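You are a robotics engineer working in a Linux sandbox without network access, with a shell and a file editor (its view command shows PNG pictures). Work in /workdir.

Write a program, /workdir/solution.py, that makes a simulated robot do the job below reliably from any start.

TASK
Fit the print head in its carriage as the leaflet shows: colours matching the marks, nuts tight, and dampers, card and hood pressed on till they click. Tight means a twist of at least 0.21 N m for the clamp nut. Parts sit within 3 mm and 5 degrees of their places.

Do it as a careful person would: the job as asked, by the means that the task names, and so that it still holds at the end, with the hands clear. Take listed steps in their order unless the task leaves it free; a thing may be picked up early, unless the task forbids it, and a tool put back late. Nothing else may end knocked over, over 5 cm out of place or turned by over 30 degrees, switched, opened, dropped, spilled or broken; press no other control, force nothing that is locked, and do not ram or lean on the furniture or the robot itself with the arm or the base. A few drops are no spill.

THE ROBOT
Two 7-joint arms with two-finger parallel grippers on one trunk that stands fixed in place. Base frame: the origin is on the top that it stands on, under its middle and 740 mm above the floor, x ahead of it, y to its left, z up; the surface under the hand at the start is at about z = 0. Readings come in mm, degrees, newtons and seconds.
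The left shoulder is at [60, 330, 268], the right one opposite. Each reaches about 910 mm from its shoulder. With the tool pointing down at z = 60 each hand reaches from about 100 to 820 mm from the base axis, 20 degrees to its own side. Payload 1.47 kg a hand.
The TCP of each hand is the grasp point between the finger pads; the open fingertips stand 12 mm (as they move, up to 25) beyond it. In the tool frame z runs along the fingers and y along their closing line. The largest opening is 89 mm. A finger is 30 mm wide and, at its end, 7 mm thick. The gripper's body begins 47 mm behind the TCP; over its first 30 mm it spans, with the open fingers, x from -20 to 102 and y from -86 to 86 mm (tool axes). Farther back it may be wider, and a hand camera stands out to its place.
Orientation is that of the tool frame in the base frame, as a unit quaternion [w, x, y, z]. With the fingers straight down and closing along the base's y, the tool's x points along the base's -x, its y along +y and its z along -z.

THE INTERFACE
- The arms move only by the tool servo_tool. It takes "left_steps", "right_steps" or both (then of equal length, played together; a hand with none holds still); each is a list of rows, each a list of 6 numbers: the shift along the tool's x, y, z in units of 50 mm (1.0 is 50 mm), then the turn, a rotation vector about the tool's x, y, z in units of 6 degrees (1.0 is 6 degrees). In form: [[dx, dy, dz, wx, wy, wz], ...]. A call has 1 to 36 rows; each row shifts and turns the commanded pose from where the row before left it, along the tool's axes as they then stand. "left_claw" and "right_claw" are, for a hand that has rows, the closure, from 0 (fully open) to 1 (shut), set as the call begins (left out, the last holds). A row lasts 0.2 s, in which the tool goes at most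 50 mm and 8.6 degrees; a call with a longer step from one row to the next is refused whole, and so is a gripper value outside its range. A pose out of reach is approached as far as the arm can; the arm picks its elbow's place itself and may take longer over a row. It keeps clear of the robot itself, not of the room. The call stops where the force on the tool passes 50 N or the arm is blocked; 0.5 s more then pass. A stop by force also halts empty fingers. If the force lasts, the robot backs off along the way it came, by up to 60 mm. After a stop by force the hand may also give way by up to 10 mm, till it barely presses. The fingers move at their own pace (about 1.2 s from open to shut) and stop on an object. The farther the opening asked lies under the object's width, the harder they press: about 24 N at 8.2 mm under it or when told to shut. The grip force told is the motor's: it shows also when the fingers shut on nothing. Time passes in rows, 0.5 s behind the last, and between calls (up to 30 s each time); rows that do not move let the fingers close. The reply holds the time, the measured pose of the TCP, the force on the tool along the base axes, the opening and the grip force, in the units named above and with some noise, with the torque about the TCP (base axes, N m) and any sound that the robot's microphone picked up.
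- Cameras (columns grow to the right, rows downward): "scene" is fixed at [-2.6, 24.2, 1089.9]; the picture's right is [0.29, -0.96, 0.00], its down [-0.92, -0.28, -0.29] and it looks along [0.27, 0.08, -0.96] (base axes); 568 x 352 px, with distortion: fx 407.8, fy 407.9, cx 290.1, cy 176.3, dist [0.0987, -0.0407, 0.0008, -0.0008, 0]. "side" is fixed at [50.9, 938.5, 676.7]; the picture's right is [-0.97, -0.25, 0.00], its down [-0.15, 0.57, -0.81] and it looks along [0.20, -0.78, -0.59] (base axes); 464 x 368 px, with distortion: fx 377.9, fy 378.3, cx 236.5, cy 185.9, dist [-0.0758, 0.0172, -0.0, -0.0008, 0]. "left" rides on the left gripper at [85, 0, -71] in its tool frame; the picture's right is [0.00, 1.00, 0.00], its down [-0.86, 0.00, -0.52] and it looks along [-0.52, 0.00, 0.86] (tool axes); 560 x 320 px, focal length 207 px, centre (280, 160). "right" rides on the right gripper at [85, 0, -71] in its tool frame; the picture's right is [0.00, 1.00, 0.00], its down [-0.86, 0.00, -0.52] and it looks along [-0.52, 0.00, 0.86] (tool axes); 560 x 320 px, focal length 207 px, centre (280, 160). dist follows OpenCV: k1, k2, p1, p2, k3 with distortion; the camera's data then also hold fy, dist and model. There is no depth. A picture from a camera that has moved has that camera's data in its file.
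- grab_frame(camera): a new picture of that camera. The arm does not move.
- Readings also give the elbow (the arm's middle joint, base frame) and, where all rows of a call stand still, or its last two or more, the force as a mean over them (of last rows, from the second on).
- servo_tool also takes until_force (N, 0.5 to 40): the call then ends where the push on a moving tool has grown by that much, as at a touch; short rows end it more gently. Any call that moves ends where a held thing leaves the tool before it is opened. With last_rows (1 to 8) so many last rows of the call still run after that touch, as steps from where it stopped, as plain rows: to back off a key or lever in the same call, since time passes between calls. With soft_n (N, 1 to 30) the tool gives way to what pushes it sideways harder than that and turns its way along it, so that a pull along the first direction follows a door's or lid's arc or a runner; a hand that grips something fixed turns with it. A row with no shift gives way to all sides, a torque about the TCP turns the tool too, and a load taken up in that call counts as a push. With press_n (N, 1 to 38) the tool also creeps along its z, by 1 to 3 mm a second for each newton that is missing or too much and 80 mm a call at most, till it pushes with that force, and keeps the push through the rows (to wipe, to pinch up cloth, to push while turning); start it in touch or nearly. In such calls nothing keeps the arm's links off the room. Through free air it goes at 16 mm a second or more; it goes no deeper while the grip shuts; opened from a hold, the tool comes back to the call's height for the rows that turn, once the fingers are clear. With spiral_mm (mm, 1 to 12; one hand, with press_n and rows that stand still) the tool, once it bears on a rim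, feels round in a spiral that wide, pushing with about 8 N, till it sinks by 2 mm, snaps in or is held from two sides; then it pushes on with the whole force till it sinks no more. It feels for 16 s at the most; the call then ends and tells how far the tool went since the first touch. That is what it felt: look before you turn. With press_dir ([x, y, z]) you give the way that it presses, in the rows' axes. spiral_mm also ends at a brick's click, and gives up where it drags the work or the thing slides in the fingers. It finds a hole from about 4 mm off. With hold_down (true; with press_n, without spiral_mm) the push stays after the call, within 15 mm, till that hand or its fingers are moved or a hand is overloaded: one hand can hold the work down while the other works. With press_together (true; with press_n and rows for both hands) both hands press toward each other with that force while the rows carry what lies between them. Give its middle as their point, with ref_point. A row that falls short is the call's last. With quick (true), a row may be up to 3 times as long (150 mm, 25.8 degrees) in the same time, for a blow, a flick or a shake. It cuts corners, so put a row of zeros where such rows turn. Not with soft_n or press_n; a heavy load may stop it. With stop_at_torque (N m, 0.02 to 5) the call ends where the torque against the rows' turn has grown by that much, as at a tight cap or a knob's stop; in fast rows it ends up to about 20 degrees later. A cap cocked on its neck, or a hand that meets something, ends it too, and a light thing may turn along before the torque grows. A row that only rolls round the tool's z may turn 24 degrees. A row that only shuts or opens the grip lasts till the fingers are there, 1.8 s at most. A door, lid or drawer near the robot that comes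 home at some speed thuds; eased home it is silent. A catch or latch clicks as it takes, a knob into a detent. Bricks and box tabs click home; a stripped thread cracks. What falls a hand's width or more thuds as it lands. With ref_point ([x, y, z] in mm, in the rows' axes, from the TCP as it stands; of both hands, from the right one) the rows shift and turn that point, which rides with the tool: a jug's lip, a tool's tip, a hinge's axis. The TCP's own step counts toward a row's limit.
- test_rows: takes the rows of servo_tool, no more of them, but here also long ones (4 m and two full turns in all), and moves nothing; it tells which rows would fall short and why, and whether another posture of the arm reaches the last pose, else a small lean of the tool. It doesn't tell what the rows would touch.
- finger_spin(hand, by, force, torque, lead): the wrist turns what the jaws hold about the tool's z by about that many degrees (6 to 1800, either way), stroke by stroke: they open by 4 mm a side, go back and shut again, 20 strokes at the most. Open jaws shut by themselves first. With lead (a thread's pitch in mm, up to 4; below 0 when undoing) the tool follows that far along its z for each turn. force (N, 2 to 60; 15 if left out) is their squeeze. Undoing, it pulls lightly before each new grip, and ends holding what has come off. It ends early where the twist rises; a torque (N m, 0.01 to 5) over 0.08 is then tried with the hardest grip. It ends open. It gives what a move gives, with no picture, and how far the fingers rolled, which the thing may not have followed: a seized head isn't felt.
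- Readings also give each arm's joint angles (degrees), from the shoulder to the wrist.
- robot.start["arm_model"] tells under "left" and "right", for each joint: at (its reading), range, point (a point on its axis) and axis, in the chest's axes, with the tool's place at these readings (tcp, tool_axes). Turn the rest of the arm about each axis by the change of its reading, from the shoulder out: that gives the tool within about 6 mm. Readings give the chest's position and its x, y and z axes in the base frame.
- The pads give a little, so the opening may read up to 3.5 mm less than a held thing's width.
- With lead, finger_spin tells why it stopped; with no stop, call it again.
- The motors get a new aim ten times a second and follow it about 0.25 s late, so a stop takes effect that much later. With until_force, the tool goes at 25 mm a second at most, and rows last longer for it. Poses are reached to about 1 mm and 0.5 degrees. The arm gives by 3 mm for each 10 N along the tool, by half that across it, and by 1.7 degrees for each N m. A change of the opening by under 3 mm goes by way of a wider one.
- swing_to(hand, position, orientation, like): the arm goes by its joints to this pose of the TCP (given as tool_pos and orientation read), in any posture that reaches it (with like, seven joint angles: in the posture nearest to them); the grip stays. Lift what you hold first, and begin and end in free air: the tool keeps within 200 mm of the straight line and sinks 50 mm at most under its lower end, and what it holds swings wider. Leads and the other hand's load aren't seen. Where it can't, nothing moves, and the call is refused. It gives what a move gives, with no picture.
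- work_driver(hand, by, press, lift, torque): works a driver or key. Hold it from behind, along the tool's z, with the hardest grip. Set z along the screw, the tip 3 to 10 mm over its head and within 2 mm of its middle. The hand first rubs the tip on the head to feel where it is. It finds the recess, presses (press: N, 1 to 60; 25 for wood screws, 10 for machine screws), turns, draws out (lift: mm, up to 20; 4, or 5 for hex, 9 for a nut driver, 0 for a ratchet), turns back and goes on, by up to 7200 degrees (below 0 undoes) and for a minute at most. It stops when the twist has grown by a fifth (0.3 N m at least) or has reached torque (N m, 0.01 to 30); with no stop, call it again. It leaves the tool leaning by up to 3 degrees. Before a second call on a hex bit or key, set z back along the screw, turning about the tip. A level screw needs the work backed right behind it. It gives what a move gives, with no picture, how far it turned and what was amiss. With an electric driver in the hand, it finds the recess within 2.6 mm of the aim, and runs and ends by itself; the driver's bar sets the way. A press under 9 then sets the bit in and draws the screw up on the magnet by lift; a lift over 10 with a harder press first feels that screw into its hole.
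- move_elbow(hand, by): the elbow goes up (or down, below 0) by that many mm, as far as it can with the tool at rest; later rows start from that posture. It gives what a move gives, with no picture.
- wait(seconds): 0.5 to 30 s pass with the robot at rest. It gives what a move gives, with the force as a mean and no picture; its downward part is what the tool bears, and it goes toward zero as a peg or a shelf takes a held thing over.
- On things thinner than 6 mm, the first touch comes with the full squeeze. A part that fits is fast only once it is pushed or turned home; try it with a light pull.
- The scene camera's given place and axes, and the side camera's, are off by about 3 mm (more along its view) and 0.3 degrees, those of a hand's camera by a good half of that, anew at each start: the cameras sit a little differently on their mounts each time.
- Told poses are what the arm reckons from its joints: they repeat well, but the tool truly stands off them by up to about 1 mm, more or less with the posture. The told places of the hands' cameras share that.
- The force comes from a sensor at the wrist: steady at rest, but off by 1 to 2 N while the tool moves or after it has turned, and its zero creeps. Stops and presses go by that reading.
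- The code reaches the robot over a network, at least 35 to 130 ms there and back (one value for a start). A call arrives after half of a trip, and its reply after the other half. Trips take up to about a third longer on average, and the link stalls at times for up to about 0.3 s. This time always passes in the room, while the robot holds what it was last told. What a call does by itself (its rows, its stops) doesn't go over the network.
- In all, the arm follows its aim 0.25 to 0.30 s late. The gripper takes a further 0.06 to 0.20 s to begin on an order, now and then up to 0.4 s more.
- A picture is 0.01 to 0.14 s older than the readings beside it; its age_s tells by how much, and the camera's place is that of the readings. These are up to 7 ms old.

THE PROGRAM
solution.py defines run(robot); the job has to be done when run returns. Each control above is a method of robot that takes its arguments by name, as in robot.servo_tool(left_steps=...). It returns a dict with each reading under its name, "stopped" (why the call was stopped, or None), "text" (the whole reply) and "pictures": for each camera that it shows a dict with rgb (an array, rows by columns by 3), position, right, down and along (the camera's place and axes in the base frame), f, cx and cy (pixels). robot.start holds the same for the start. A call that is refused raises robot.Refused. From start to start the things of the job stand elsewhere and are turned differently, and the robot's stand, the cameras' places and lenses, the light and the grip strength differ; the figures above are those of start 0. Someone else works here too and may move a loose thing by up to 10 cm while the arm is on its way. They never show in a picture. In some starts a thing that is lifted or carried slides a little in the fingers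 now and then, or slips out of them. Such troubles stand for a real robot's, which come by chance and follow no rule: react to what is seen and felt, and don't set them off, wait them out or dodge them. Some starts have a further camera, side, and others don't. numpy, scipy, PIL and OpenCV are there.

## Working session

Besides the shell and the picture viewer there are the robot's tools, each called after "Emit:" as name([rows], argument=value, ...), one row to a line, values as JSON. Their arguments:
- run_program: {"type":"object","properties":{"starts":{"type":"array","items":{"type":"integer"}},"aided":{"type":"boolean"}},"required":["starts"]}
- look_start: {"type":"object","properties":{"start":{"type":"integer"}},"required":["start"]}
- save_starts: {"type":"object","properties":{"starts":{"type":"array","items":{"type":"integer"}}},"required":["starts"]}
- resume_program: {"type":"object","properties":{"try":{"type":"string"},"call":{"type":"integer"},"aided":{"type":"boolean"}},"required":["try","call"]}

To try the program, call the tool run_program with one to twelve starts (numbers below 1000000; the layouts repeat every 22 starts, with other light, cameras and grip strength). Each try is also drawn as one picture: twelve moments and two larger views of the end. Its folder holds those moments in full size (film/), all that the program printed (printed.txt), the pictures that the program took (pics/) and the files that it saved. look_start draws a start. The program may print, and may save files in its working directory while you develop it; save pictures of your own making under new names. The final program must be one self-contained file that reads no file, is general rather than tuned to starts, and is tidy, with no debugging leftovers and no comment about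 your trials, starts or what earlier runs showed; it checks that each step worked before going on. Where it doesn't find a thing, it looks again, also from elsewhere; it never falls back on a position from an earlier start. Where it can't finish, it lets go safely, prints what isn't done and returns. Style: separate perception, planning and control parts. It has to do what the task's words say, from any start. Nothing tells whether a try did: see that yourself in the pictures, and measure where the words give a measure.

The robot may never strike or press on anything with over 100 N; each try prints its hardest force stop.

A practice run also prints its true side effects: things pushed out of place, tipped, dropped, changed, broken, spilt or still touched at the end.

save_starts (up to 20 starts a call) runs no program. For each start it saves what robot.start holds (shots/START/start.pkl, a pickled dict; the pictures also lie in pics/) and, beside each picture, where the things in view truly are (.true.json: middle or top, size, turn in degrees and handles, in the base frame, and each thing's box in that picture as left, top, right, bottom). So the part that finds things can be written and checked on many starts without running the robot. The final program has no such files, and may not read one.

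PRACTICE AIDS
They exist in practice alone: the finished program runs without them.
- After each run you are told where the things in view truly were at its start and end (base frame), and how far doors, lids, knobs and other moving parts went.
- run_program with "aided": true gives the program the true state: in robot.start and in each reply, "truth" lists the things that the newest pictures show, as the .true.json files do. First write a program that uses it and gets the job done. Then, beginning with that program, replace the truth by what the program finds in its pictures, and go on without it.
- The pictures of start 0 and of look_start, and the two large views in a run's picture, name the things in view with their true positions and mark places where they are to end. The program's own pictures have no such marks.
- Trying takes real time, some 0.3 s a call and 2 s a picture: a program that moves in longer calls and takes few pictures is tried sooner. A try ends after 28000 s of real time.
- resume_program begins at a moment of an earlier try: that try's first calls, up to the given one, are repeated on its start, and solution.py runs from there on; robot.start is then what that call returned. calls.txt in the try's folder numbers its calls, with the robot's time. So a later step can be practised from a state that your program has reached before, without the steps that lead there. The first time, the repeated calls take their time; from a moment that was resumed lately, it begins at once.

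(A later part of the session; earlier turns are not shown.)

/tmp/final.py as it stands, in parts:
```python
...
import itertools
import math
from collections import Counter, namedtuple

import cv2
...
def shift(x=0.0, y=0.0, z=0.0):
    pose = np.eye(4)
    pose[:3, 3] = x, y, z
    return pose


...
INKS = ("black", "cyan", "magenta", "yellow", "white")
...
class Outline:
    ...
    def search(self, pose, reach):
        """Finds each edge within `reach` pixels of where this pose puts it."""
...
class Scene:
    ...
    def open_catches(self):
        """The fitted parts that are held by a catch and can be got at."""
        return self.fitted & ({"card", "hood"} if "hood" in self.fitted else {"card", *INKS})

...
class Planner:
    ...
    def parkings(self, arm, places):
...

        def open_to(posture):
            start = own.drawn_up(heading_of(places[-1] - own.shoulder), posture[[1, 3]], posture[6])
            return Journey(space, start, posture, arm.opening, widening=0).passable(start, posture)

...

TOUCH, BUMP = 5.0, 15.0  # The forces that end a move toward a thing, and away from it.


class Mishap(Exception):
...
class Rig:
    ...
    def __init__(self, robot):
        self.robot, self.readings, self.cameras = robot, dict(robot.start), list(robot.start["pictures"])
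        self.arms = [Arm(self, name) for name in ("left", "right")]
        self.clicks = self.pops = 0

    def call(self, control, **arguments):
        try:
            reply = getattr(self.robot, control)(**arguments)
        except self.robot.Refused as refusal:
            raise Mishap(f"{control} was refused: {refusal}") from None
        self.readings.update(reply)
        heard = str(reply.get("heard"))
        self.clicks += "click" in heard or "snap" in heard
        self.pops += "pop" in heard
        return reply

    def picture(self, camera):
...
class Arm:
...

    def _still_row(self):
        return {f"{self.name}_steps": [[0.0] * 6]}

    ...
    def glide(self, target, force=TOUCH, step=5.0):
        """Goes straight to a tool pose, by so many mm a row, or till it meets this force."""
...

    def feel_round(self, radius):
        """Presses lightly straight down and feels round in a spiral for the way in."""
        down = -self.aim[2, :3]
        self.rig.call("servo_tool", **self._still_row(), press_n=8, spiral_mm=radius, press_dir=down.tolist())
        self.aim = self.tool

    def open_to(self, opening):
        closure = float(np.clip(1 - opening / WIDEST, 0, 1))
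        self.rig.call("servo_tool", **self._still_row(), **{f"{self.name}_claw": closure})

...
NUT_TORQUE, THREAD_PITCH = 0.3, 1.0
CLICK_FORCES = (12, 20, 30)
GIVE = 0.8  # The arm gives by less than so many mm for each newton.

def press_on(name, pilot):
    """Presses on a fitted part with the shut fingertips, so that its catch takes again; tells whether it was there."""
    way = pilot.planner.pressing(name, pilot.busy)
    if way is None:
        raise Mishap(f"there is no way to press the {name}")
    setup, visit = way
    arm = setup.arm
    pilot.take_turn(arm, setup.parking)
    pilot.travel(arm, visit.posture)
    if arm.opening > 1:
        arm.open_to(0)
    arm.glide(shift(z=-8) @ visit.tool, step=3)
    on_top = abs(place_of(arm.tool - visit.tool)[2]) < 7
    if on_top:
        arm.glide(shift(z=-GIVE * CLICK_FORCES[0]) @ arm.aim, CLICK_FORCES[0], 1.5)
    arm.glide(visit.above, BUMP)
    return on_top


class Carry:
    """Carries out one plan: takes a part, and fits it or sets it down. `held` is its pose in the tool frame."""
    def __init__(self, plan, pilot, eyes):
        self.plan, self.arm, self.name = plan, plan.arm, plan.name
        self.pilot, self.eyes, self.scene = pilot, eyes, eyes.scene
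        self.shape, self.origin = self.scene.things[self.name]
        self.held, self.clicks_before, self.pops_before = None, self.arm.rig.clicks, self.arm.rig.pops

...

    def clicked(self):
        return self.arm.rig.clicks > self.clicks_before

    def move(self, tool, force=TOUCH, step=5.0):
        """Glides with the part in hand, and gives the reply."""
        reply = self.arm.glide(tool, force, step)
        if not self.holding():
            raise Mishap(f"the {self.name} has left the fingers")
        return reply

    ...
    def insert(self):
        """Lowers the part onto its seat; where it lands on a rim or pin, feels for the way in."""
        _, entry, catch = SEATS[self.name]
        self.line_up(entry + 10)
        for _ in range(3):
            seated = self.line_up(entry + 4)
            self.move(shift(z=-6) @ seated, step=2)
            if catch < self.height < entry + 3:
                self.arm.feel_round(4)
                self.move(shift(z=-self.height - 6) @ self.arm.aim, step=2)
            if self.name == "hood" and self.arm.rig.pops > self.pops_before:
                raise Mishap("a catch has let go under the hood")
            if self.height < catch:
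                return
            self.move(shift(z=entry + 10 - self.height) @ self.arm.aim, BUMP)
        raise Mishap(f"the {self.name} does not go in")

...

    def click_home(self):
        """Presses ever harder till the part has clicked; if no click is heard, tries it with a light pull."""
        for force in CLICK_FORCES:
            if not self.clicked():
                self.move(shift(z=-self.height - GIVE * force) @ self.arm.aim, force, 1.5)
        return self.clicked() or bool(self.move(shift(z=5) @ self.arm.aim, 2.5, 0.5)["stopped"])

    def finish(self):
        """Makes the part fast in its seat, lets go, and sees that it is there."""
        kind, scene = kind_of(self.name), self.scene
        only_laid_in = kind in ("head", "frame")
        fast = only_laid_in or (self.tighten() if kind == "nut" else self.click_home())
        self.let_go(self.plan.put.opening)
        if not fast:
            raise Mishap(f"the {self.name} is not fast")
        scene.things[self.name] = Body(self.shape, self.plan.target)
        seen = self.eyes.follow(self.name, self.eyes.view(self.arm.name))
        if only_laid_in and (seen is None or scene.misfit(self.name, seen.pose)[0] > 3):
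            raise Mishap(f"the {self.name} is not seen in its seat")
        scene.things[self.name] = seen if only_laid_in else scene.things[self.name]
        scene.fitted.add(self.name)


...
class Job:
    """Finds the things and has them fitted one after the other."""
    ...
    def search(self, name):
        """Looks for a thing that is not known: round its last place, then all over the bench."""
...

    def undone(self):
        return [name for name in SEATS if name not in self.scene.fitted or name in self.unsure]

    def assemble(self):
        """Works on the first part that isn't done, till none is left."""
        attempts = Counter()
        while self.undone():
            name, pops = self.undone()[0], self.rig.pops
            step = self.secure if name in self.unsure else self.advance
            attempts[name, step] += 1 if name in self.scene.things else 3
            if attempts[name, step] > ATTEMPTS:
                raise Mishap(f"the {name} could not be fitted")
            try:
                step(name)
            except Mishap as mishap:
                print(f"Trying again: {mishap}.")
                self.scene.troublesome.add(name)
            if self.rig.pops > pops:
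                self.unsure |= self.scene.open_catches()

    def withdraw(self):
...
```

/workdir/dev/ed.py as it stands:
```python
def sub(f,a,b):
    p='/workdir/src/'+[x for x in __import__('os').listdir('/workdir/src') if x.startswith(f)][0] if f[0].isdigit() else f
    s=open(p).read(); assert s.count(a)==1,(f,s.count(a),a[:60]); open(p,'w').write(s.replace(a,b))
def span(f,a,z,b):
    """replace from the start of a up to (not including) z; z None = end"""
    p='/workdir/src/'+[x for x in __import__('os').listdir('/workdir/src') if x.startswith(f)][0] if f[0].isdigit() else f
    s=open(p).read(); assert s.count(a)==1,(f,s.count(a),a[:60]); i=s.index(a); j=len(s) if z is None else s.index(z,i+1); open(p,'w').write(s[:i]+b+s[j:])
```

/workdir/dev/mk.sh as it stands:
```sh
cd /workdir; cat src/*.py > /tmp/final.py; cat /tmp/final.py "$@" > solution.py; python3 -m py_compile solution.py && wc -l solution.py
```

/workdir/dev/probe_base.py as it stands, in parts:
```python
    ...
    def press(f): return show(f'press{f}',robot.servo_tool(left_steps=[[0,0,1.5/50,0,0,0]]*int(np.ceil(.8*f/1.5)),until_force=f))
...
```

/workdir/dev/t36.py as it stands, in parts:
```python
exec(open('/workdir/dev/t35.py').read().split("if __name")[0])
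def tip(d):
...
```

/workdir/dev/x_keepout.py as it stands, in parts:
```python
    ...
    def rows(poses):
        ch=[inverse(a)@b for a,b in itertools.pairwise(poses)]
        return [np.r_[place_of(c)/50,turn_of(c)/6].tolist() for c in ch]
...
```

```bash
cd /workdir && for f in runs/02[0-3]*/trace.txt; do s=$(grep -o "heard: [a-z, ]*" $f | grep -o snap | wc -l); p=$(grep -o "heard: [a-z, ]*" $f | grep -o "pop" | wc -l); echo -n "$(basename $(dirname $f)):$s-$p "; done; echo
cat > /tmp/e.py <<'E'
import sys; sys.path.insert(0,'/workdir/dev')
from ed import *
sub('40','        self.clicks = self.pops = 0\n','        self.sounds = []  # The clicks and pops so far, in their order.\n')
span('40','        heard = str(reply.get("heard"))','        return reply\n','''        self.sounds += re.findall("click|pop", str(reply.get("heard")).replace("snap", "click"))
''')
sub('00','import math\n','import math\nimport re\n')
sub('40','''    def _still_row(self):
        return {f"{self.name}_steps": [[0.0] * 6]}''','''    def _still_rows(self, count=1):
        return {f"{self.name}_steps": [[0.0] * 6] * count}''')
span('40','    def feel_round(self, radius):','    def open_to','''    def press(self, force, rows=7, **manner):
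        """Presses steadily straight down, for the time of so many rows."""
        down = -self.aim[2, :3]
        self.rig.call("servo_tool", **self._still_rows(rows), press_n=force, press_dir=down.tolist(), **manner)
        self.aim = self.tool

    def feel_round(self, radius):
        """Presses lightly and feels round in a spiral for the way in."""
        self.press(8, rows=1, spiral_mm=radius)

''')
sub('40','**self._still_row(), **{f"{self.name}_claw"','**self._still_rows(), **{f"{self.name}_claw"')
span('42','CLICK_FORCES = ','\n\n\ndef press_on','CLICK_FORCES = (12, 20)')
sub('42','        arm.glide(shift(z=-GIVE * CLICK_FORCES[0]) @ arm.aim, CLICK_FORCES[0], 1.5)\n','        arm.press(CLICK_FORCES[0])\n')
sub('42','self.held, self.clicks_before, self.pops_before = None, self.arm.rig.clicks, self.arm.rig.pops','self.held, self.sounds_before = None, len(self.arm.rig.sounds)')
span('42','    def clicked(self):','    def move(','''    def sounds(self):
        return self.arm.rig.sounds[self.sounds_before:]

    def clicked(self):
        return self.sounds()[-1:] == ["click"]

''')
sub('42','self.arm.rig.pops > self.pops_before','"pop" in self.sounds()')
span('42','    def click_home(self):','    def finish(','''    def click_home(self):
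        """Presses ever harder till the part is heard to click; if it stays silent, eases it back and begins anew."""
        for _ in range(2):
            for force in CLICK_FORCES:
                if not self.clicked():
                    self.arm.press(force)
            if self.clicked():
                return True
            self.move(shift(z=5) @ self.arm.aim, BUMP, 1.5)
        return False

''')
sub('50','name, pops = self.undone()[0], self.rig.pops','name, sounds_before = self.undone()[0], len(self.rig.sounds)')
sub('50','''            if self.rig.pops > pops:
                self.unsure |= self.scene.open_catches()
''','''            if self.all_catches_hold():
                self.unsure.clear()
            elif "pop" in self.rig.sounds[sounds_before:]:
                self.unsure |= self.scene.open_catches()
''')
sub('50','''    def undone(self):''','''    def all_catches_hold(self):
        """Whether each fitted part with a catch has a click to show that no pop has undone."""
        holding = self.rig.sounds.count("click") - self.rig.sounds.count("pop")
        return holding >= len(self.scene.fitted & {*INKS, "card", "hood"})

    def undone(self):''')
E
python /tmp/e.py && sh dev/mk.sh dev/trace.py && diff dev/final_025.py /tmp/final.py | head -120
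```

```text
020_start0:7-0 020_start10:7-0 020_start11:7-0 020_start16:0-0 020_start2:7-0 020_start21:7-0 020_start4:1-0 020_start7:0-0 021_start0:0-0 021_start11:0-0 021_start12:0-0 021_start2:0-0 021_start21:0-0 021_start7:0-0 023_start12215:7-0 023_start13338:7-0 023_start14461:7-0 023_start15584:7-0 023_start16707:7-0 023_start17830:7-0 023_start18953:7-0 023_start5500:7-0 023_start6623:7-0 023_start7746:7-0 023_start8869:7-0 023_start9992:8-1 
2401 solution.py
14a15
> import re
1801c1802
<         self.clicks = self.pops = 0
---
>         self.sounds = []  # The clicks and pops so far, in their order.
1809,1811c1810
<         heard = str(reply.get("heard"))
<         self.clicks += "click" in heard or "snap" in heard
<         self.pops += "pop" in heard
---
>         self.sounds += re.findall("click|pop", str(reply.get("heard")).replace("snap", "click"))
1859,1860c1858,1859
<     def _still_row(self):
<         return {f"{self.name}_steps": [[0.0] * 6]}
---
>     def _still_rows(self, count=1):
>         return {f"{self.name}_steps": [[0.0] * 6] * count}
1877,1878c1876,1877
<     def feel_round(self, radius):
<         """Presses lightly straight down and feels round in a spiral for the way in."""
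---
>     def press(self, force, rows=7, **manner):
>         """Presses steadily straight down, for the time of so many rows."""
1880c1879
<         self.rig.call("servo_tool", **self._still_row(), press_n=8, spiral_mm=radius, press_dir=down.tolist())
---
>         self.rig.call("servo_tool", **self._still_rows(rows), press_n=force, press_dir=down.tolist(), **manner)
1882a1882,1885
>     def feel_round(self, radius):
>         """Presses lightly and feels round in a spiral for the way in."""
>         self.press(8, rows=1, spiral_mm=radius)
> 
1885c1888
<         self.rig.call("servo_tool", **self._still_row(), **{f"{self.name}_claw": closure})
---
>         self.rig.call("servo_tool", **self._still_rows(), **{f"{self.name}_claw": closure})
1969,1970c1972
< CLICK_FORCES = (12, 20, 30)
< GIVE = 0.8  # The arm gives by less than so many mm for each newton.
---
> CLICK_FORCES = (12, 20)
1987c1989
<         arm.glide(shift(z=-GIVE * CLICK_FORCES[0]) @ arm.aim, CLICK_FORCES[0], 1.5)
---
>         arm.press(CLICK_FORCES[0])
1999c2001
<         self.held, self.clicks_before, self.pops_before = None, self.arm.rig.clicks, self.arm.rig.pops
---
>         self.held, self.sounds_before = None, len(self.arm.rig.sounds)
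2028a2031,2033
>     def sounds(self):
>         return self.arm.rig.sounds[self.sounds_before:]
> 
2030c2035
<         return self.arm.rig.clicks > self.clicks_before
---
>         return self.sounds()[-1:] == ["click"]
2138c2143
<             if self.name == "hood" and self.arm.rig.pops > self.pops_before:
---
>             if self.name == "hood" and "pop" in self.sounds():
2153,2157c2158,2166
<         """Presses ever harder till the part has clicked; if no click is heard, tries it with a light pull."""
<         for force in CLICK_FORCES:
<             if not self.clicked():
<                 self.move(shift(z=-self.height - GIVE * force) @ self.arm.aim, force, 1.5)
<         return self.clicked() or bool(self.move(shift(z=5) @ self.arm.aim, 2.5, 0.5)["stopped"])
---
>         """Presses ever harder till the part is heard to click; if it stays silent, eases it back and begins anew."""
>         for _ in range(2):
>             for force in CLICK_FORCES:
>                 if not self.clicked():
>                     self.arm.press(force)
>             if self.clicked():
>                 return True
>             self.move(shift(z=5) @ self.arm.aim, BUMP, 1.5)
>         return False
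2270a2280,2284
>     def all_catches_hold(self):
>         """Whether each fitted part with a catch has a click to show that no pop has undone."""
>         holding = self.rig.sounds.count("click") - self.rig.sounds.count("pop")
>         return holding >= len(self.scene.fitted & {*INKS, "card", "hood"})
> 
2278c2292
<             name, pops = self.undone()[0], self.rig.pops
---
>             name, sounds_before = self.undone()[0], len(self.rig.sounds)
2288c2302,2304
<             if self.rig.pops > pops:
---
>             if self.all_catches_hold():
>                 self.unsure.clear()
>             elif "pop" in self.rig.sounds[sounds_before:]:
```

Emit:
run_program(starts=[43636,46200,47323,48446,49569,50692,51815,52938,54061,55184,56307,58553])

```text
start 43636: the program ran to its end; ended at 1009 s after 450 calls; force stops 0; side effects: none; picture: runs/032_start43636/film.png
truly, at the start (base frame, mm): print head middle [195.0, 382.0, 17.0], turned -154.0 degrees; clamp frame middle [352.0, 478.0, 7.0], turned -84.0 degrees; clamp nut middle [504.0, -84.0, 10.0], turned 121.0 degrees; clamp nut middle [184.0, 218.0, 10.0], turned -91.0 degrees; black damper middle [152.0, 89.0, 20.0], turned -50.0 degrees; cyan damper middle [136.0, 164.0, 20.0], turned 143.0 degrees; magenta damper middle [162.0, -128.0, 20.0], turned 32.0 degrees; yellow damper middle [463.0, 94.0, 20.0], turned -18.0 degrees; white damper middle [483.0, 249.0, 20.0], turned 100.0 degrees; driver card middle [476.0, -163.0, 23.0], turned -47.0 degrees; damper hood middle [517.0, 518.0, 19.0], turned -140.0 degrees; print head leaflet middle [658.0, 101.0, 133.0], turned -92.0 degrees; peg board middle [365.0, -55.0, 8.0], turned -90.0 degrees
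truly, at the end (base frame, mm): print head middle [340.0, 220.0, 33.0], turned -90.0 degrees; clamp frame middle [340.0, 220.0, 47.0], turned -90.0 degrees; clamp nut middle [340.0, 305.0, 58.0], turned -15.0 degrees; clamp nut middle [340.0, 135.0, 58.0], turned -122.0 degrees; black damper middle [340.0, 264.0, 60.0], turned -90.0 degrees; cyan damper middle [340.0, 242.0, 60.0], turned 90.0 degrees; magenta damper middle [340.0, 220.0, 60.0], turned -90.0 degrees; yellow damper middle [340.0, 198.0, 60.0], turned 91.0 degrees; white damper middle [340.0, 176.0, 60.0], turned 90.0 degrees; driver card middle [398.0, 220.0, 39.0], turned -90.0 degrees; damper hood middle [340.0, 220.0, 67.0], turned 90.0 degrees; peg board middle [365.0, -55.0, 8.0], turned -90.0 degrees
Trying again: the head is crooked in the fingers.
Trying again: the yellow has left the fingers.
All parts are fitted.
heard snap|snap|snap|snap|snap|snap|snap
mishaps 2 real 1100 cpu 88

start 46200: the program ran to its end; ended at 1065 s after 503 calls; force stops 0; side effects: none; picture: runs/032_start46200/film.png
truly, at the start (base frame, mm): print head middle [212.0, 418.0, 17.0], turned 77.0 degrees; clamp frame middle [463.0, 281.0, 7.0], turned -81.0 degrees; clamp nut middle [197.0, 96.0, 10.0], turned -7.0 degrees; clamp nut middle [454.0, -87.0, 10.0], turned 122.0 degrees; black damper middle [252.0, 146.0, 20.0], turned -139.0 degrees; cyan damper middle [498.0, -191.0, 20.0], turned -12.0 degrees; magenta damper middle [444.0, 65.0, 20.0], turned -96.0 degrees; yellow damper middle [147.0, 260.0, 20.0], turned -108.0 degrees; white damper middle [434.0, -251.0, 20.0], turned 48.0 degrees; driver card middle [470.0, -19.0, 23.0], turned 8.0 degrees; damper hood middle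 [389.0, 517.0, 19.0], turned 92.0 degrees; print head leaflet middle [642.0, 111.0, 133.0], turned -93.0 degrees; peg board middle [365.0, -55.0, 8.0], turned -90.0 degrees
truly, at the end (base frame, mm): print head middle [340.0, 220.0, 33.0], turned -90.0 degrees; clamp frame middle [340.0, 219.0, 47.0], turned -90.0 degrees; clamp nut middle [340.0, 305.0, 58.0], turned 48.0 degrees; clamp nut middle [340.0, 135.0, 58.0], turned 105.0 degrees; black damper middle [340.0, 264.0, 60.0], turned -90.0 degrees; cyan damper middle [340.0, 242.0, 60.0], turned 90.0 degrees; magenta damper middle [340.0, 220.0, 60.0], turned -90.0 degrees; yellow damper middle [340.0, 198.0, 60.0], turned -90.0 degrees; white damper middle [340.0, 176.0, 60.0], turned 90.0 degrees; driver card middle [398.0, 220.0, 39.0], turned -90.0 degrees; damper hood middle [340.0, 219.0, 67.0], turned 90.0 degrees; peg board middle [365.0, -55.0, 8.0], turned -90.0 degrees
Trying again: the frame has left the fingers.
Trying again: the fingers met something on the way to the frame.
Trying again: the fingers met something on the way to the frame.
Trying again: the white is crooked in the fingers.
All parts are fitted.
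heard snap|snap|snap|snap|snap|snap|snap
mishaps 4 real 1171 cpu 109

start 47323: the program ran to its end; ended at 997 s after 429 calls; force stops 0; side effects: none; picture: runs/032_start47323/film.png
truly, at the start (base frame, mm): print head middle [134.0, -159.0, 17.0], turned -104.0 degrees; clamp frame middle [173.0, 62.0, 7.0], turned -143.0 degrees; clamp nut middle [684.0, -495.0, 10.0], turned 96.0 degrees; clamp nut middle [271.0, -216.0, 10.0], turned 125.0 degrees; black damper middle [461.0, -93.0, 20.0], turned 167.0 degrees; cyan damper middle [419.0, -409.0, 20.0], turned -72.0 degrees; magenta damper middle [533.0, -419.0, 7.0], turned 32.0 degrees; yellow damper middle [568.0, -183.0, 20.0], turned -150.0 degrees; white damper middle [606.0, -290.0, 20.0], turned 41.0 degrees; driver card middle [570.0, -505.0, 23.0], turned -32.0 degrees; damper hood middle [250.0, -19.0, 19.0], turned -155.0 degrees; print head leaflet middle [633.0, -16.0, 133.0], turned -42.0 degrees; peg board middle [571.0, -363.0, 8.0], turned -48.0 degrees
truly, at the end (base frame, mm): print head middle [368.0, -170.0, 33.0], turned -45.0 degrees; clamp frame middle [369.0, -170.0, 47.0], turned 135.0 degrees; clamp nut middle [428.0, -230.0, 58.0], turned 89.0 degrees; clamp nut middle [308.0, -109.0, 58.0], turned 121.0 degrees; black damper middle [337.0, -139.0, 60.0], turned -45.0 degrees; cyan damper middle [353.0, -154.0, 60.0], turned -45.0 degrees; magenta damper middle [368.0, -170.0, 60.0], turned 135.0 degrees; yellow damper middle [384.0, -185.0, 60.0], turned -45.0 degrees; white damper middle [400.0, -201.0, 60.0], turned 135.0 degrees; driver card middle [409.0, -128.0, 39.0], turned -45.0 degrees; damper hood middle [369.0, -170.0, 67.0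], turned 135.0 degrees
Trying again: the magenta is not where it was.
All parts are fitted.
heard snap|snap|snap|snap|snap|snap|snap
mishaps 1 real 1125 cpu 93

start 48446: the program ran to its end; ended at 1022 s after 452 calls; force stops 0; side effects: none; picture: runs/032_start48446/film.png
truly, at the start (base frame, mm): print head middle [132.0, -135.0, 17.0], turned 57.0 degrees; clamp frame middle [181.0, 143.0, 7.0], turned -112.0 degrees; clamp nut middle [763.0, -354.0, 10.0], turned 156.0 degrees; clamp nut middle [323.0, -286.0, 10.0], turned -114.0 degrees; black damper middle [515.0, -286.0, 20.0], turned 136.0 degrees; cyan damper middle [471.0, -111.0, 20.0], turned 38.0 degrees; magenta damper middle [540.0, -310.0, 7.0], turned 46.0 degrees; yellow damper middle [563.0, -295.0, 20.0], turned 46.0 degrees; white damper middle [576.0, -387.0, 15.0], turned 117.0 degrees; driver card middle [549.0, -171.0, 23.0], turned 38.0 degrees; damper hood middle [350.0, 93.0, 19.0], turned -143.0 degrees; peg board middle [530.0, -429.0, 8.0], turned -63.0 degrees; print head leaflet middle [658.0, -22.0, 133.0], turned -44.0 degrees
truly, at the end (base frame, mm): print head middle [368.0, -169.0, 33.0], turned -45.0 degrees; clamp frame middle [368.0, -169.0, 47.0], turned -45.0 degrees; clamp nut middle [428.0, -230.0, 58.0], turned 150.0 degrees; clamp nut middle [308.0, -109.0, 58.0], turned -78.0 degrees; black damper middle [337.0, -138.0, 60.0], turned 135.0 degrees; cyan damper middle [353.0, -154.0, 60.0], turned 135.0 degrees; magenta damper middle [368.0, -169.0, 60.0], turned -45.0 degrees; yellow damper middle [384.0, -185.0, 60.0], turned 135.0 degrees; white damper middle [399.0, -201.0, 60.0], turned -44.0 degrees; driver card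 middle [409.0, -128.0, 39.0], turned -44.0 degrees; damper hood middle [368.0, -169.0, 67.0], turned 135.0 degrees
All parts are fitted.
heard snap|snap|snap|snap|snap|snap|snap
mishaps 0 real 1162 cpu 89

start 49569: the program ran to its end; ended at 851 s after 375 calls; force stops 0; side effects: none; picture: runs/032_start49569/film.png
truly, at the start (base frame, mm): print head middle [269.0, 504.0, 17.0], turned 62.0 degrees; clamp frame middle [194.0, 291.0, 7.0], turned 61.0 degrees; clamp nut middle [473.0, 272.0, 10.0], turned 31.0 degrees; clamp nut middle [164.0, 93.0, 10.0], turned -79.0 degrees; black damper middle [227.0, 63.0, 20.0], turned -134.0 degrees; cyan damper middle [489.0, 193.0, 20.0], turned 12.0 degrees; magenta damper middle [248.0, 141.0, 20.0], turned 14.0 degrees; yellow damper middle [283.0, 45.0, 20.0], turned -72.0 degrees; white damper middle [456.0, 39.0, 20.0], turned -102.0 degrees; driver card middle [271.0, -212.0, 23.0], turned 51.0 degrees; damper hood middle [498.0, 420.0, 19.0], turned 123.0 degrees; print head leaflet middle [636.0, 121.0, 133.0], turned -91.0 degrees; peg board middle [365.0, -55.0, 8.0], turned -90.0 degrees
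truly, at the end (base frame, mm): print head middle [340.0, 220.0, 33.0], turned -90.0 degrees; clamp frame middle [340.0, 220.0, 47.0], turned 90.0 degrees; clamp nut middle [340.0, 305.0, 58.0], turned 54.0 degrees; clamp nut middle [340.0, 135.0, 58.0], turned -18.0 degrees; black damper middle [340.0, 264.0, 60.0], turned -90.0 degrees; cyan damper middle [340.0, 242.0, 60.0], turned 90.0 degrees; magenta damper middle [340.0, 220.0, 60.0], turned 90.0 degrees; yellow damper middle [340.0, 198.0, 60.0], turned -90.0 degrees; white damper middle [340.0, 176.0, 60.0], turned -90.0 degrees; driver card middle [398.0, 220.0, 40.0], turned 90.0 degrees; damper hood middle [340.0, 220.0, 67.0], turned 90.0 degrees; peg board middle [365.0, -55.0, 8.0], turned -90.0 degrees
All parts are fitted.
heard snap|snap|snap|snap|snap|snap|snap
mishaps 0 real 993 cpu 68

start 50692: the program ran to its end; ended at 968 s after 403 calls; force stops 0; side effects: none; picture: runs/032_start50692/film.png
truly, at the start (base frame, mm): print head middle [193.0, 406.0, 17.0], turned 148.0 degrees; clamp frame middle [338.0, 469.0, 7.0], turned -108.0 degrees; clamp nut middle [277.0, -181.0, 10.0], turned -139.0 degrees; clamp nut middle [439.0, 0.0, 10.0], turned -19.0 degrees; black damper middle [382.0, 80.0, 20.0], turned 72.0 degrees; cyan damper middle [179.0, 175.0, 20.0], turned -84.0 degrees; magenta damper middle [194.0, 35.0, 20.0], turned 75.0 degrees; yellow damper middle [469.0, 202.0, 20.0], turned 124.0 degrees; white damper middle [469.0, 63.0, 20.0], turned 169.0 degrees; driver card middle [481.0, -78.0, 23.0], turned -115.0 degrees; damper hood middle [542.0, 428.0, 19.0], turned -169.0 degrees; print head leaflet middle [629.0, 53.0, 133.0], turned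 -91.0 degrees; peg board middle [365.0, -55.0, 8.0], turned -90.0 degrees
truly, at the end (base frame, mm): print head middle [340.0, 220.0, 33.0], turned -90.0 degrees; clamp frame middle [341.0, 220.0, 47.0], turned -90.0 degrees; clamp nut middle [340.0, 135.0, 58.0], turned -168.0 degrees; clamp nut middle [340.0, 305.0, 58.0], turned -18.0 degrees; black damper middle [340.0, 264.0, 60.0], turned 90.0 degrees; cyan damper middle [340.0, 242.0, 60.0], turned -90.0 degrees; magenta damper middle [340.0, 220.0, 60.0], turned 90.0 degrees; yellow damper middle [340.0, 198.0, 60.0], turned 90.0 degrees; white damper middle [340.0, 176.0, 60.0], turned -90.0 degrees; driver card middle [398.0, 220.0, 39.0], turned -91.0 degrees; damper hood middle [341.0, 220.0, 67.0], turned 90.0 degrees; peg board middle [365.0, -55.0, 8.0], turned -90.0 degrees
All parts are fitted.
heard snap|snap|snap|snap|snap|snap|snap
mishaps 0 real 1040 cpu 80

start 51815: the program ran to its end; ended at 919 s after 396 calls; force stops 0; side effects: none; picture: runs/032_start51815/film.png
truly, at the start (base frame, mm): print head middle [107.0, -50.0, 17.0], turned 54.0 degrees; clamp frame middle [251.0, 42.0, 7.0], turned -56.0 degrees; clamp nut middle [296.0, -321.0, 10.0], turned 135.0 degrees; clamp nut middle [605.0, -229.0, 10.0], turned 102.0 degrees; black damper middle [353.0, -294.0, 20.0], turned 46.0 degrees; cyan damper middle [516.0, -164.0, 20.0], turned 62.0 degrees; magenta damper middle [710.0, -301.0, 20.0], turned 30.0 degrees; yellow damper middle [570.0, -177.0, 20.0], turned 170.0 degrees; white damper middle [365.0, -418.0, 20.0], turned 138.0 degrees; driver card middle [272.0, -257.0, 23.0], turned -115.0 degrees; damper hood middle [183.0, -236.0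, 19.0], turned -151.0 degrees; peg board middle [580.0, -346.0, 8.0], turned -45.0 degrees; print head leaflet middle [676.0, -56.0, 133.0], turned -45.0 degrees
truly, at the end (base frame, mm): print head middle [368.0, -169.0, 33.0], turned -45.0 degrees; clamp frame middle [369.0, -169.0, 47.0], turned -45.0 degrees; clamp nut middle [428.0, -230.0, 58.0], turned 115.0 degrees; clamp nut middle [308.0, -109.0, 58.0], turned 145.0 degrees; black damper middle [337.0, -138.0, 60.0], turned 135.0 degrees; cyan damper middle [352.0, -154.0, 60.0], turned 135.0 degrees; magenta damper middle [368.0, -169.0, 60.0], turned 135.0 degrees; yellow damper middle [384.0, -185.0, 60.0], turned 135.0 degrees; white damper middle [399.0, -200.0, 60.0], turned 134.0 degrees; driver card middle [409.0, -128.0, 40.0], turned -45.0 degrees; damper hood middle [369.0, -169.0, 67.0], turned 135.0 degrees
All parts are fitted.
heard snap|snap|snap|snap|snap|snap|snap
mishaps 0 real 1011 cpu 82

start 52938: the program ran to its end; ended at 913 s after 392 calls; force stops 0; side effects: none; picture: runs/032_start52938/film.png
truly, at the start (base frame, mm): print head middle [282.0, 357.0, 17.0], turned 53.0 degrees; clamp frame middle [543.0, 387.0, 7.0], turned -130.0 degrees; clamp nut middle [396.0, 105.0, 10.0], turned 93.0 degrees; clamp nut middle [137.0, 212.0, 10.0], turned 69.0 degrees; black damper middle [270.0, -150.0, 20.0], turned -123.0 degrees; cyan damper middle [183.0, -83.0, 20.0], turned -96.0 degrees; magenta damper middle [59.0, -149.0, 20.0], turned -61.0 degrees; yellow damper middle [211.0, 284.0, 20.0], turned 14.0 degrees; white damper middle [328.0, 20.0, 20.0], turned 154.0 degrees; driver card middle [258.0, -20.0, 23.0], turned -152.0 degrees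; damper hood middle [653.0, 318.0, 19.0], turned 53.0 degrees; print head leaflet middle [521.0, 13.0, 133.0], turned -131.0 degrees; peg board middle [148.0, -14.0, 8.0], turned -135.0 degrees
truly, at the end (base frame, mm): print head middle [325.0, 198.0, 33.0], turned -135.0 degrees; clamp frame middle [326.0, 198.0, 47.0], turned -135.0 degrees; clamp nut middle [265.0, 138.0, 58.0], turned 48.0 degrees; clamp nut middle [385.0, 258.0, 58.0], turned 156.0 degrees; black damper middle [356.0, 229.0, 60.0], turned -135.0 degrees; cyan damper middle [340.0, 213.0, 60.0], turned -135.0 degrees; magenta damper middle [325.0, 198.0, 60.0], turned 46.0 degrees; yellow damper middle [309.0, 182.0, 60.0], turned 45.0 degrees; white damper middle [294.0, 167.0, 60.0], turned -135.0 degrees; driver card middle [366.0, 157.0, 39.0], turned -135.0 degrees; damper hood middle [326.0, 198.0, 67.0], turned 45.0 degrees; peg board middle [148.0, -14.0, 8.0], turned -135.0 degrees; print head leaflet middle [521.0, 13.0, 133.0], turned -131.0 degrees
All parts are fitted.
heard snap|snap|snap|snap|snap|snap|snap|pop|snap
mishaps 0 real 1004 cpu 79

start 54061: the program ran to its end; ended at 1121 s after 483 calls; force stops 0; side effects: none; picture: runs/032_start54061/film.png
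truly, at the start (base frame, mm): print head middle [220.0, 384.0, 17.0], turned 53.0 degrees; clamp frame middle [255.0, 622.0, 7.0], turned 112.0 degrees; clamp nut middle [213.0, 247.0, 10.0], turned 111.0 degrees; clamp nut middle [233.0, 193.0, 10.0], turned 25.0 degrees; black damper middle [230.0, 60.0, 20.0], turned 167.0 degrees; cyan damper middle [454.0, 378.0, 20.0], turned 116.0 degrees; magenta damper middle [511.0, -211.0, 20.0], turned 97.0 degrees; yellow damper middle [453.0, 95.0, 7.0], turned 161.0 degrees; white damper middle [485.0, 75.0, 20.0], turned -103.0 degrees; driver card middle [181.0, 100.0, 23.0], turned -128.0 degrees; damper hood middle [468.0, 481.0, 19.0], turned -60.0 degrees; peg board middle [365.0, -55.0, 8.0], turned -90.0 degrees; print head leaflet middle [638.0, 96.0, 133.0], turned -86.0 degrees
truly, at the end (base frame, mm): print head middle [340.0, 220.0, 33.0], turned -90.0 degrees; clamp frame middle [340.0, 220.0, 47.0], turned 90.0 degrees; clamp nut middle [340.0, 135.0, 58.0], turned 98.0 degrees; clamp nut middle [340.0, 305.0, 58.0], turned 23.0 degrees; black damper middle [340.0, 264.0, 60.0], turned 90.0 degrees; cyan damper middle [340.0, 242.0, 60.0], turned 90.0 degrees; magenta damper middle [340.0, 220.0, 60.0], turned 90.0 degrees; yellow damper middle [340.0, 198.0, 60.0], turned -89.0 degrees; white damper middle [340.0, 176.0, 60.0], turned -90.0 degrees; driver card middle [399.0, 220.0, 40.0], turned -90.0 degrees; damper hood middle [340.0, 220.0, 67.0], turned -90.0 degrees; peg board middle [365.0, -55.0, 8.0], turned -90.0 degrees
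Trying again: something is in the way of the head.
All parts are fitted.
heard snap|snap|snap|snap|snap|snap|snap
mishaps 1 real 1217 cpu 115

start 55184: the program ran to its end; ended at 1087 s after 473 calls; force stops 0; side effects: none; picture: runs/032_start55184/film.png
truly, at the start (base frame, mm): print head middle [404.0, 511.0, 17.0], turned -82.0 degrees; clamp frame middle [526.0, 413.0, 7.0], turned -111.0 degrees; clamp nut middle [191.0, 217.0, 10.0], turned 103.0 degrees; clamp nut middle [194.0, 300.0, 10.0], turned -49.0 degrees; black damper middle [159.0, 114.0, 20.0], turned -129.0 degrees; cyan damper middle [89.0, 17.0, 20.0], turned 95.0 degrees; magenta damper middle [233.0, 87.0, 10.0], turned 45.0 degrees; yellow damper middle [174.0, -143.0, 20.0], turned -102.0 degrees; white damper middle [155.0, 256.0, 20.0], turned 90.0 degrees; driver card middle [263.0, -18.0, 23.0], turned 51.0 degrees; damper hood middle [611.0, 269.0, 19.0], turned -65.0 degrees; print head leaflet middle [477.0, -47.0, 133.0], turned -144.0 degrees; peg board middle [148.0, -14.0, 8.0], turned -135.0 degrees
truly, at the end (base frame, mm): print head middle [325.0, 197.0, 33.0], turned -135.0 degrees; clamp frame middle [326.0, 198.0, 47.0], turned -135.0 degrees; clamp nut middle [385.0, 258.0, 58.0], turned 31.0 degrees; clamp nut middle [265.0, 138.0, 58.0], turned -66.0 degrees; black damper middle [356.0, 229.0, 60.0], turned -135.0 degrees; cyan damper middle [341.0, 213.0, 60.0], turned 45.0 degrees; magenta damper middle [325.0, 197.0, 60.0], turned -134.0 degrees; yellow damper middle [310.0, 182.0, 60.0], turned -135.0 degrees; white damper middle [294.0, 166.0, 60.0], turned -135.0 degrees; driver card middle [366.0, 157.0, 40.0],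 turned 45.0 degrees; damper hood middle [326.0, 198.0, 67.0], turned -135.0 degrees; print head leaflet middle [477.0, -47.0, 133.0], turned -144.0 degrees; peg board middle [148.0, -14.0, 8.0], turned -135.0 degrees
Trying again: the fingers met something on the way to the hood.
All parts are fitted.
heard snap|snap|snap|snap|snap|snap|snap
mishaps 2 real 1219 cpu 123

start 56307: the program ran to its end; ended at 892 s after 381 calls; force stops 0; side effects: none; picture: runs/032_start56307/film.png
truly, at the start (base frame, mm): print head middle [156.0, 207.0, 17.0], turned 114.0 degrees; clamp frame middle [269.0, 473.0, 7.0], turned -17.0 degrees; clamp nut middle [443.0, 6.0, 10.0], turned 33.0 degrees; clamp nut middle [250.0, 184.0, 10.0], turned 99.0 degrees; black damper middle [241.0, 92.0, 20.0], turned -57.0 degrees; cyan damper middle [450.0, 313.0, 20.0], turned -160.0 degrees; magenta damper middle [445.0, -107.0, 20.0], turned 69.0 degrees; yellow damper middle [182.0, 25.0, 20.0], turned 55.0 degrees; white damper middle [491.0, 242.0, 20.0], turned 105.0 degrees; driver card middle [505.0, -171.0, 23.0], turned 68.0 degrees; damper hood middle [512.0, 459.0, 19.0], turned -23.0 degrees; print head leaflet middle [638.0, 70.0, 133.0], turned -89.0 degrees; peg board middle [365.0, -55.0, 8.0], turned -90.0 degrees
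truly, at the end (base frame, mm): print head middle [340.0, 220.0, 33.0], turned -90.0 degrees; clamp frame middle [341.0, 220.0, 47.0], turned -90.0 degrees; clamp nut middle [340.0, 135.0, 58.0], turned -14.0 degrees; clamp nut middle [340.0, 305.0, 58.0], turned 104.0 degrees; black damper middle [340.0, 264.0, 60.0], turned -90.0 degrees; cyan damper middle [340.0, 242.0, 60.0], turned -90.0 degrees; magenta damper middle [340.0, 220.0, 60.0], turned 90.0 degrees; yellow damper middle [340.0, 198.0, 60.0], turned -90.0 degrees; white damper middle [340.0, 176.0, 60.0], turned 90.0 degrees; driver card middle [398.0, 220.0, 40.0], turned 89.0 degrees; damper hood middle [341.0, 220.0, 67.0], turned -90.0 degrees; peg board middle [365.0, -55.0, 8.0], turned -90.0 degrees
All parts are fitted.
heard snap|snap|snap|snap|snap|snap|snap
mishaps 0 real 990 cpu 76

start 58553: the program ran to its end; ended at 1060 s after 459 calls; force stops 0; side effects: none; picture: runs/032_start58553/film.png
truly, at the start (base frame, mm): print head middle [365.0, 289.0, 17.0], turned -12.0 degrees; clamp frame middle [173.0, 217.0, 7.0], turned 93.0 degrees; clamp nut middle [405.0, 17.0, 10.0], turned 127.0 degrees; clamp nut middle [379.0, -33.0, 10.0], turned -135.0 degrees; black damper middle [217.0, -117.0, 20.0], turned 40.0 degrees; cyan damper middle [169.0, 25.0, 20.0], turned -126.0 degrees; magenta damper middle [351.0, -82.0, 20.0], turned 154.0 degrees; yellow damper middle [95.0, 123.0, 20.0], turned -23.0 degrees; white damper middle [108.0, -2.0, 20.0], turned -142.0 degrees; driver card middle [-53.0, -118.0, 23.0], turned 116.0 degrees; damper hood middle [556.0, 198.0, 19.0], turned 61.0 degrees; print head leaflet middle [507.0, -132.0, 133.0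], turned -138.0 degrees; peg board middle [148.0, -85.0, 8.0], turned -135.0 degrees
truly, at the end (base frame, mm): print head middle [325.0, 127.0, 33.0], turned -135.0 degrees; clamp frame middle [325.0, 127.0, 47.0], turned 45.0 degrees; clamp nut middle [385.0, 187.0, 58.0], turned 93.0 degrees; clamp nut middle [265.0, 67.0, 58.0], turned 122.0 degrees; black damper middle [356.0, 158.0, 60.0], turned 45.0 degrees; cyan damper middle [341.0, 142.0, 60.0], turned -135.0 degrees; magenta damper middle [325.0, 127.0, 60.0], turned -136.0 degrees; yellow damper middle [310.0, 111.0, 60.0], turned 45.0 degrees; white damper middle [294.0, 96.0, 60.0], turned -135.0 degrees; driver card middle [366.0, 86.0, 39.0], turned -135.0 degrees; damper hood middle [325.0, 127.0, 67.0], turned 45.0 degrees; print head leaflet middle [507.0, -132.0, 133.0], turned -138.0 degrees; peg board middle [148.0, -85.0, 8.0], turned -135.0 degrees
Trying again: the fingers met something on the way to the head.
Trying again: the white is crooked in the fingers.
All parts are fitted.
heard snap|snap|snap|snap|snap|snap|snap
mishaps 2 real 1197 cpu 125
```

```bash
cd /workdir && grep -n "pop" -B8 -A8 runs/032_start52938/trace.txt | cut -c1-200; echo; python - <<'E'
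import re,glob,collections
c=collections.Counter(); 
for f in sorted(glob.glob('runs/032_*/trace.txt')):
    name=None; prev=None; L=open(f).read().split('\n')
    for i,l in enumerate(L):
        m=re.search(r'> advance (\S+)',l)
        if m: name=m.group(1)
        p=re.search(r' p\(([^)]*)\) F\(([^)]*)\)',l)
        if p:
            z=float(p.group(1).split(',')[2])
            kind=name if name in('card','hood','nut','head','frame') else 'damper'
            if 'snap' in l: c[kind,re.search(r'\{.*?\}',l).group(0)]+=1
            if "press_n" in l and 'spiral' not in l and (prev-z>5 or 'snap' not in l): print(f,name,round(prev-z,1),l[:150])
            prev=z
    print(f, sum('rose to the torque' in l for l in L), end=' | ')
print(); print(c)
E
grep -h "rose to the torque" runs/032_start52938/trace.txt | cut -c1-420
```

```text
770-  = judged  (325.2,197.6,81.9)y-135.2t0.7 L0.26 S0.73 M0.52 
771-  = slid hood None 
772-  = carriage_in hood (324.8,197.6,-0.0)(-0.0,-0.0,45.0) 
773-  #376 servo l {'until_force': 5.0} t883 p(324.5,197.8,101.4) F(-0.2,0.0,-1.0) op48.8  H=9.0 held(-0.0,-0.1,44.4)(0.0,-0.0,-0.2)
774-  = line_up  (324.9,197.6,92.4)(-0.0,0.0,44.7) 
775-  #377 servo l {'until_force': 5.0} t885 p(325.1,197.6,92.9) F(1.9,-0.5,-3.3) op48.8  heard: snap stopped in row 7 (left hand): TOUCH H=0.5 held(-0.0,-0.1,44.4)(0.0,-0.0,-0.2)
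776- > finish 
777-  = click_home  True 
778:  #378 servo l {'left_claw': 0.31} t886 p(324.8,197.7,93.9) F(-0.1,-0.1,0.3) op60.8  heard: pop
779-  #379 servo l {'until_force': 15.0} t890 p(325.2,197.7,154.1) F(0.0,0.3,0.1) op60.8 
780-  #381 pic left
781-  = judged  (324.8,197.2,66.9)y-135.4t0.0 L0.31 S0.73 M0.55 
782-  = follow hood (324.8,197.2,66.9)y-135.4t0.0 
783-> secure card
784- #382 swing l  t893 p(365.9,156.6,110.8) F(-0.1,0.3,0.0) op60.8 q(34,-12,-4,150,-1,41,75)
785- #383 servo l {'left_claw': 1.0} t894 p(365.6,156.8,110.6) F(0.1,0.2,-0.2) op0.0 
786- #384 servo l {'until_force': 5.0} t897 p(366.1,156.4,87.2) F(0.0,0.1,0.1) op0.0  stopped in row 10 (left hand): TOUCH

runs/032_start43636/trace.txt 2 | runs/032_start46200/trace.txt 2 | runs/032_start47323/trace.txt 2 | runs/032_start48446/trace.txt 2 | runs/032_start49569/trace.txt 2 | runs/032_start50692/trace.txt 2 | runs/032_start51815/trace.txt 2 | runs/032_start52938/trace.txt hood 0.8  #385 servo l {'press_n': 12} t899 p(367.5,155.1,86.4) F(-3.1,1.0,13.4) op0.0 
runs/032_start52938/trace.txt hood 0.3  #390 servo l {'press_n': 12} t908 p(324.8,197.6,110.1) F(-5.8,2.9,13.2) op0.0 
runs/032_start52938/trace.txt 2 | runs/032_start54061/trace.txt 2 | runs/032_start55184/trace.txt 2 | runs/032_start56307/trace.txt 2 | runs/032_start58553/trace.txt 2 | 
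Counter({('damper', "{'until_force': 5.0}"): 56, ('card', "{'press_n': 8, 'spiral_mm': 4}"): 11, ('hood', "{'until_force': 5.0}"): 10, ('damper', "{'press_n': 12}"): 4, ('hood', "{'press_n': 12}"): 3, ('card', "{'press_n': 12}"): 1})
  #123 finge r {'by': 1800, 'force': 20, 'torque': 0.3, 'lead': 1.0} t358 p(384.5,257.8,78.4) F(0.4,-0.1,0.4) op41.6  fingers rolled: 205.0 strokes: 4 stopped: the twist at the wrist rose to the torque asked for
  #155 finge r {'by': 1800, 'force': 20, 'torque': 0.3, 'lead': 1.0} t553 p(265.0,138.0,79.1) F(0.9,-1.2,0.6) op42.4  fingers rolled: 132.0 strokes: 3 stopped: the twist at the wrist rose to the torque asked for
```

```bash
cd /workdir && sed -n 786,800p runs/032_start52938/trace.txt | cut -c1-170; python - <<'E'
import re,glob
for f in sorted(glob.glob('runs/*/trace.txt')):
    t=open(f).read(); s=[w for h in re.findall(r'heard: ([a-z, ]*)',t) for w in re.findall('snap|pop',h)]
    if 'pop' in s: print(f.split('/')[1],''.join(w[0] for w in s),'net',s.count('snap')-s.count('pop'), open(f.replace('trace','printed')).read().count('All parts'))
E
cat > /tmp/e.py <<'E'
import sys; sys.path.insert(0,'/workdir/dev')
from ed import *
sub('50','name, sounds_before = self.undone()[0], len(self.rig.sounds)','name = self.undone()[0]')
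sub('50','''            elif "pop" in self.rig.sounds[sounds_before:]:
                self.unsure |= self.scene.open_catches()
''','''            elif not self.unsure:
                self.unsure = self.scene.open_catches()
''')
sub('50','''"""Whether each fitted part with a catch has a click to show that no pop has undone."""''','''"""Whether the clicks, less the pops, are enough for all the fitted parts that have a catch."""''')
E
python /tmp/e.py && sh dev/mk.sh && awk 'length>120' solution.py | wc -l; python -m pyflakes solution.py 2>&1 | head; sed -n '/def secure/,$p' solution.py
```

```text
 #384 servo l {'until_force': 5.0} t897 p(366.1,156.4,87.2) F(0.0,0.1,0.1) op0.0  stopped in row 10 (left hand): TOUCH
 #385 servo l {'press_n': 12} t899 p(367.5,155.1,86.4) F(-3.1,1.0,13.4) op0.0 
 #386 servo l {'until_force': 15.0} t901 p(363.6,158.3,104.8) F(-0.1,0.2,-0.1) op0.0 
> secure hood
 #387 swing l  t902 p(364.2,158.2,139.8) F(-0.1,0.1,-0.2) op0.0 q(33,-16,-3,149,-2,47,76)
 #388 swing l  t903 p(324.0,198.1,134.9) F(-0.2,0.0,-0.3) op0.0 q(28,-27,-2,159,-1,48,72)
 #389 servo l {'until_force': 5.0} t906 p(324.8,197.6,110.4) F(-0.2,0.2,1.1) op0.0  heard: snap stopped in row 10 (left hand): TOUCH
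 #390 servo l {'press_n': 12} t908 p(324.8,197.6,110.1) F(-5.8,2.9,13.2) op0.0 
 #391 servo l {'until_force': 15.0} t910 p(324.5,197.7,130.6) F(0.0,0.2,-0.1) op0.0 
#392 swing l  t912 p(-50.7,138.5,314.9) F(0.1,0.1,0.0) op0.0 q(115,-52,3,143,2,89,69)
010_start0 sssspsss net 6 1
010_start1 sssps net 3 0
010_start10 sspsppssppsss net 3 1
010_start12 sssspsss net 6 1
010_start2 sspspsspss net 4 1
010_start3 sspspspsspss net 4 1
010_start5 sssssps net 5 0
013_start59 spsssssss net 7 1
013_start63 sssssssps net 7 1
014_start51 sssssssps net 7 1
015_start106 ssssspsss net 7 1
015_start91 sssspssss net 7 1
016_start109 sspssssss net 7 1
016_start90 spsssssss net 7 1
019_start9 sspssssss net 7 1
023_start9992 spsssssss net 7 1
032_start52938 sssssssps net 7 1
2321 solution.py
0
python3.13: No module named pyflakes
    def secure(self, name):
        """Presses a fitted part home once more; if it isn't felt in its seat, it has to be fitted anew."""
        if not press_on(name, self.pilot):
            self.scene.fitted.remove(name)
        self.unsure.remove(name)

    def all_catches_hold(self):
        """Whether the clicks, less the pops, are enough for all the fitted parts that have a catch."""
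        holding = self.rig.sounds.count("click") - self.rig.sounds.count("pop")
        return holding >= len(self.scene.fitted & {*INKS, "card", "hood"})

    def undone(self):
        return [name for name in SEATS if name not in self.scene.fitted or name in self.unsure]

    def assemble(self):
        """Works on the first part that isn't done, till none is left."""
        attempts = Counter()
        while self.undone():
            name = self.undone()[0]
            step = self.secure if name in self.unsure else self.advance
            attempts[name, step] += 1 if name in self.scene.things else 3
            if attempts[name, step] > ATTEMPTS:
                raise Mishap(f"the {name} could not be fitted")
            try:
                step(name)
            except Mishap as mishap:
                print(f"Trying again: {mishap}.")
                self.scene.troublesome.add(name)
            if self.all_catches_hold():
                self.unsure.clear()
            elif not self.unsure:
                self.unsure = self.scene.open_catches()

    def withdraw(self):
        if self.pilot.busy and "carriage" in self.scene.things:
            with contextlib.suppress(Mishap):
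                self.pilot.make_way(self.pilot.busy, [place_of(self.scene.carriage)])


def run(robot):
    job = Job(robot)
    try:
        job.survey()
        job.assemble()
        print("All parts are fitted.")
    except Mishap as mishap:
        print(f"Stopped: {mishap}. Not done: {', '.join(job.undone())}.")
    job.withdraw()
```

```bash
cd /workdir && cat > /tmp/e.py <<'E'
import sys; sys.path.insert(0,'/workdir/dev')
from ed import *
sub('40','''TOUCH, BUMP = 5.0, 15.0  # The forces that end a move toward a thing, and away from it.
''','''TOUCH, BUMP = 5.0, 15.0  # The forces that end a move toward a thing, and away from it.
GIVE = 0.35  # The arm gives by so many mm for each newton.
''')
sub('40','''    def feel_round(self, radius):''','''    def ease_off(self, force, lift):
        """Takes back a press of this force, and rises by so much more."""
        self.glide(shift(z=GIVE * force + lift) @ self.aim, force + BUMP, 2)
        self.aim = self.tool

    def feel_round(self, radius):''')
sub('42','''        arm.press(CLICK_FORCES[0])
''','''        arm.press(CLICK_FORCES[0])
        arm.ease_off(CLICK_FORCES[0], 4)
''')
sub('42','''            self.move(shift(z=5) @ self.arm.aim, BUMP, 1.5)
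''','''            self.arm.ease_off(CLICK_FORCES[-1], 6)
''')
E
python /tmp/e.py; cat > dev/deaf.py <<'E'

# practice only: forget the click heard while inserting, and press all dampers and the card once more
_fin=Carry.finish
def _finish(s):
    s.sounds_before=len(s.arm.rig.sounds); return _fin(s)
Carry.finish=_finish
_ach=Job.all_catches_hold; _ST=[0]
def _hold(s):
    if 'card' in s.scene.fitted and _ST[0]<6: _ST[0]+=1; return False
    return _ach(s)
Job.all_catches_hold=_hold
E
sh dev/mk.sh dev/deaf.py dev/trace.py
```

```text
2419 solution.py
```

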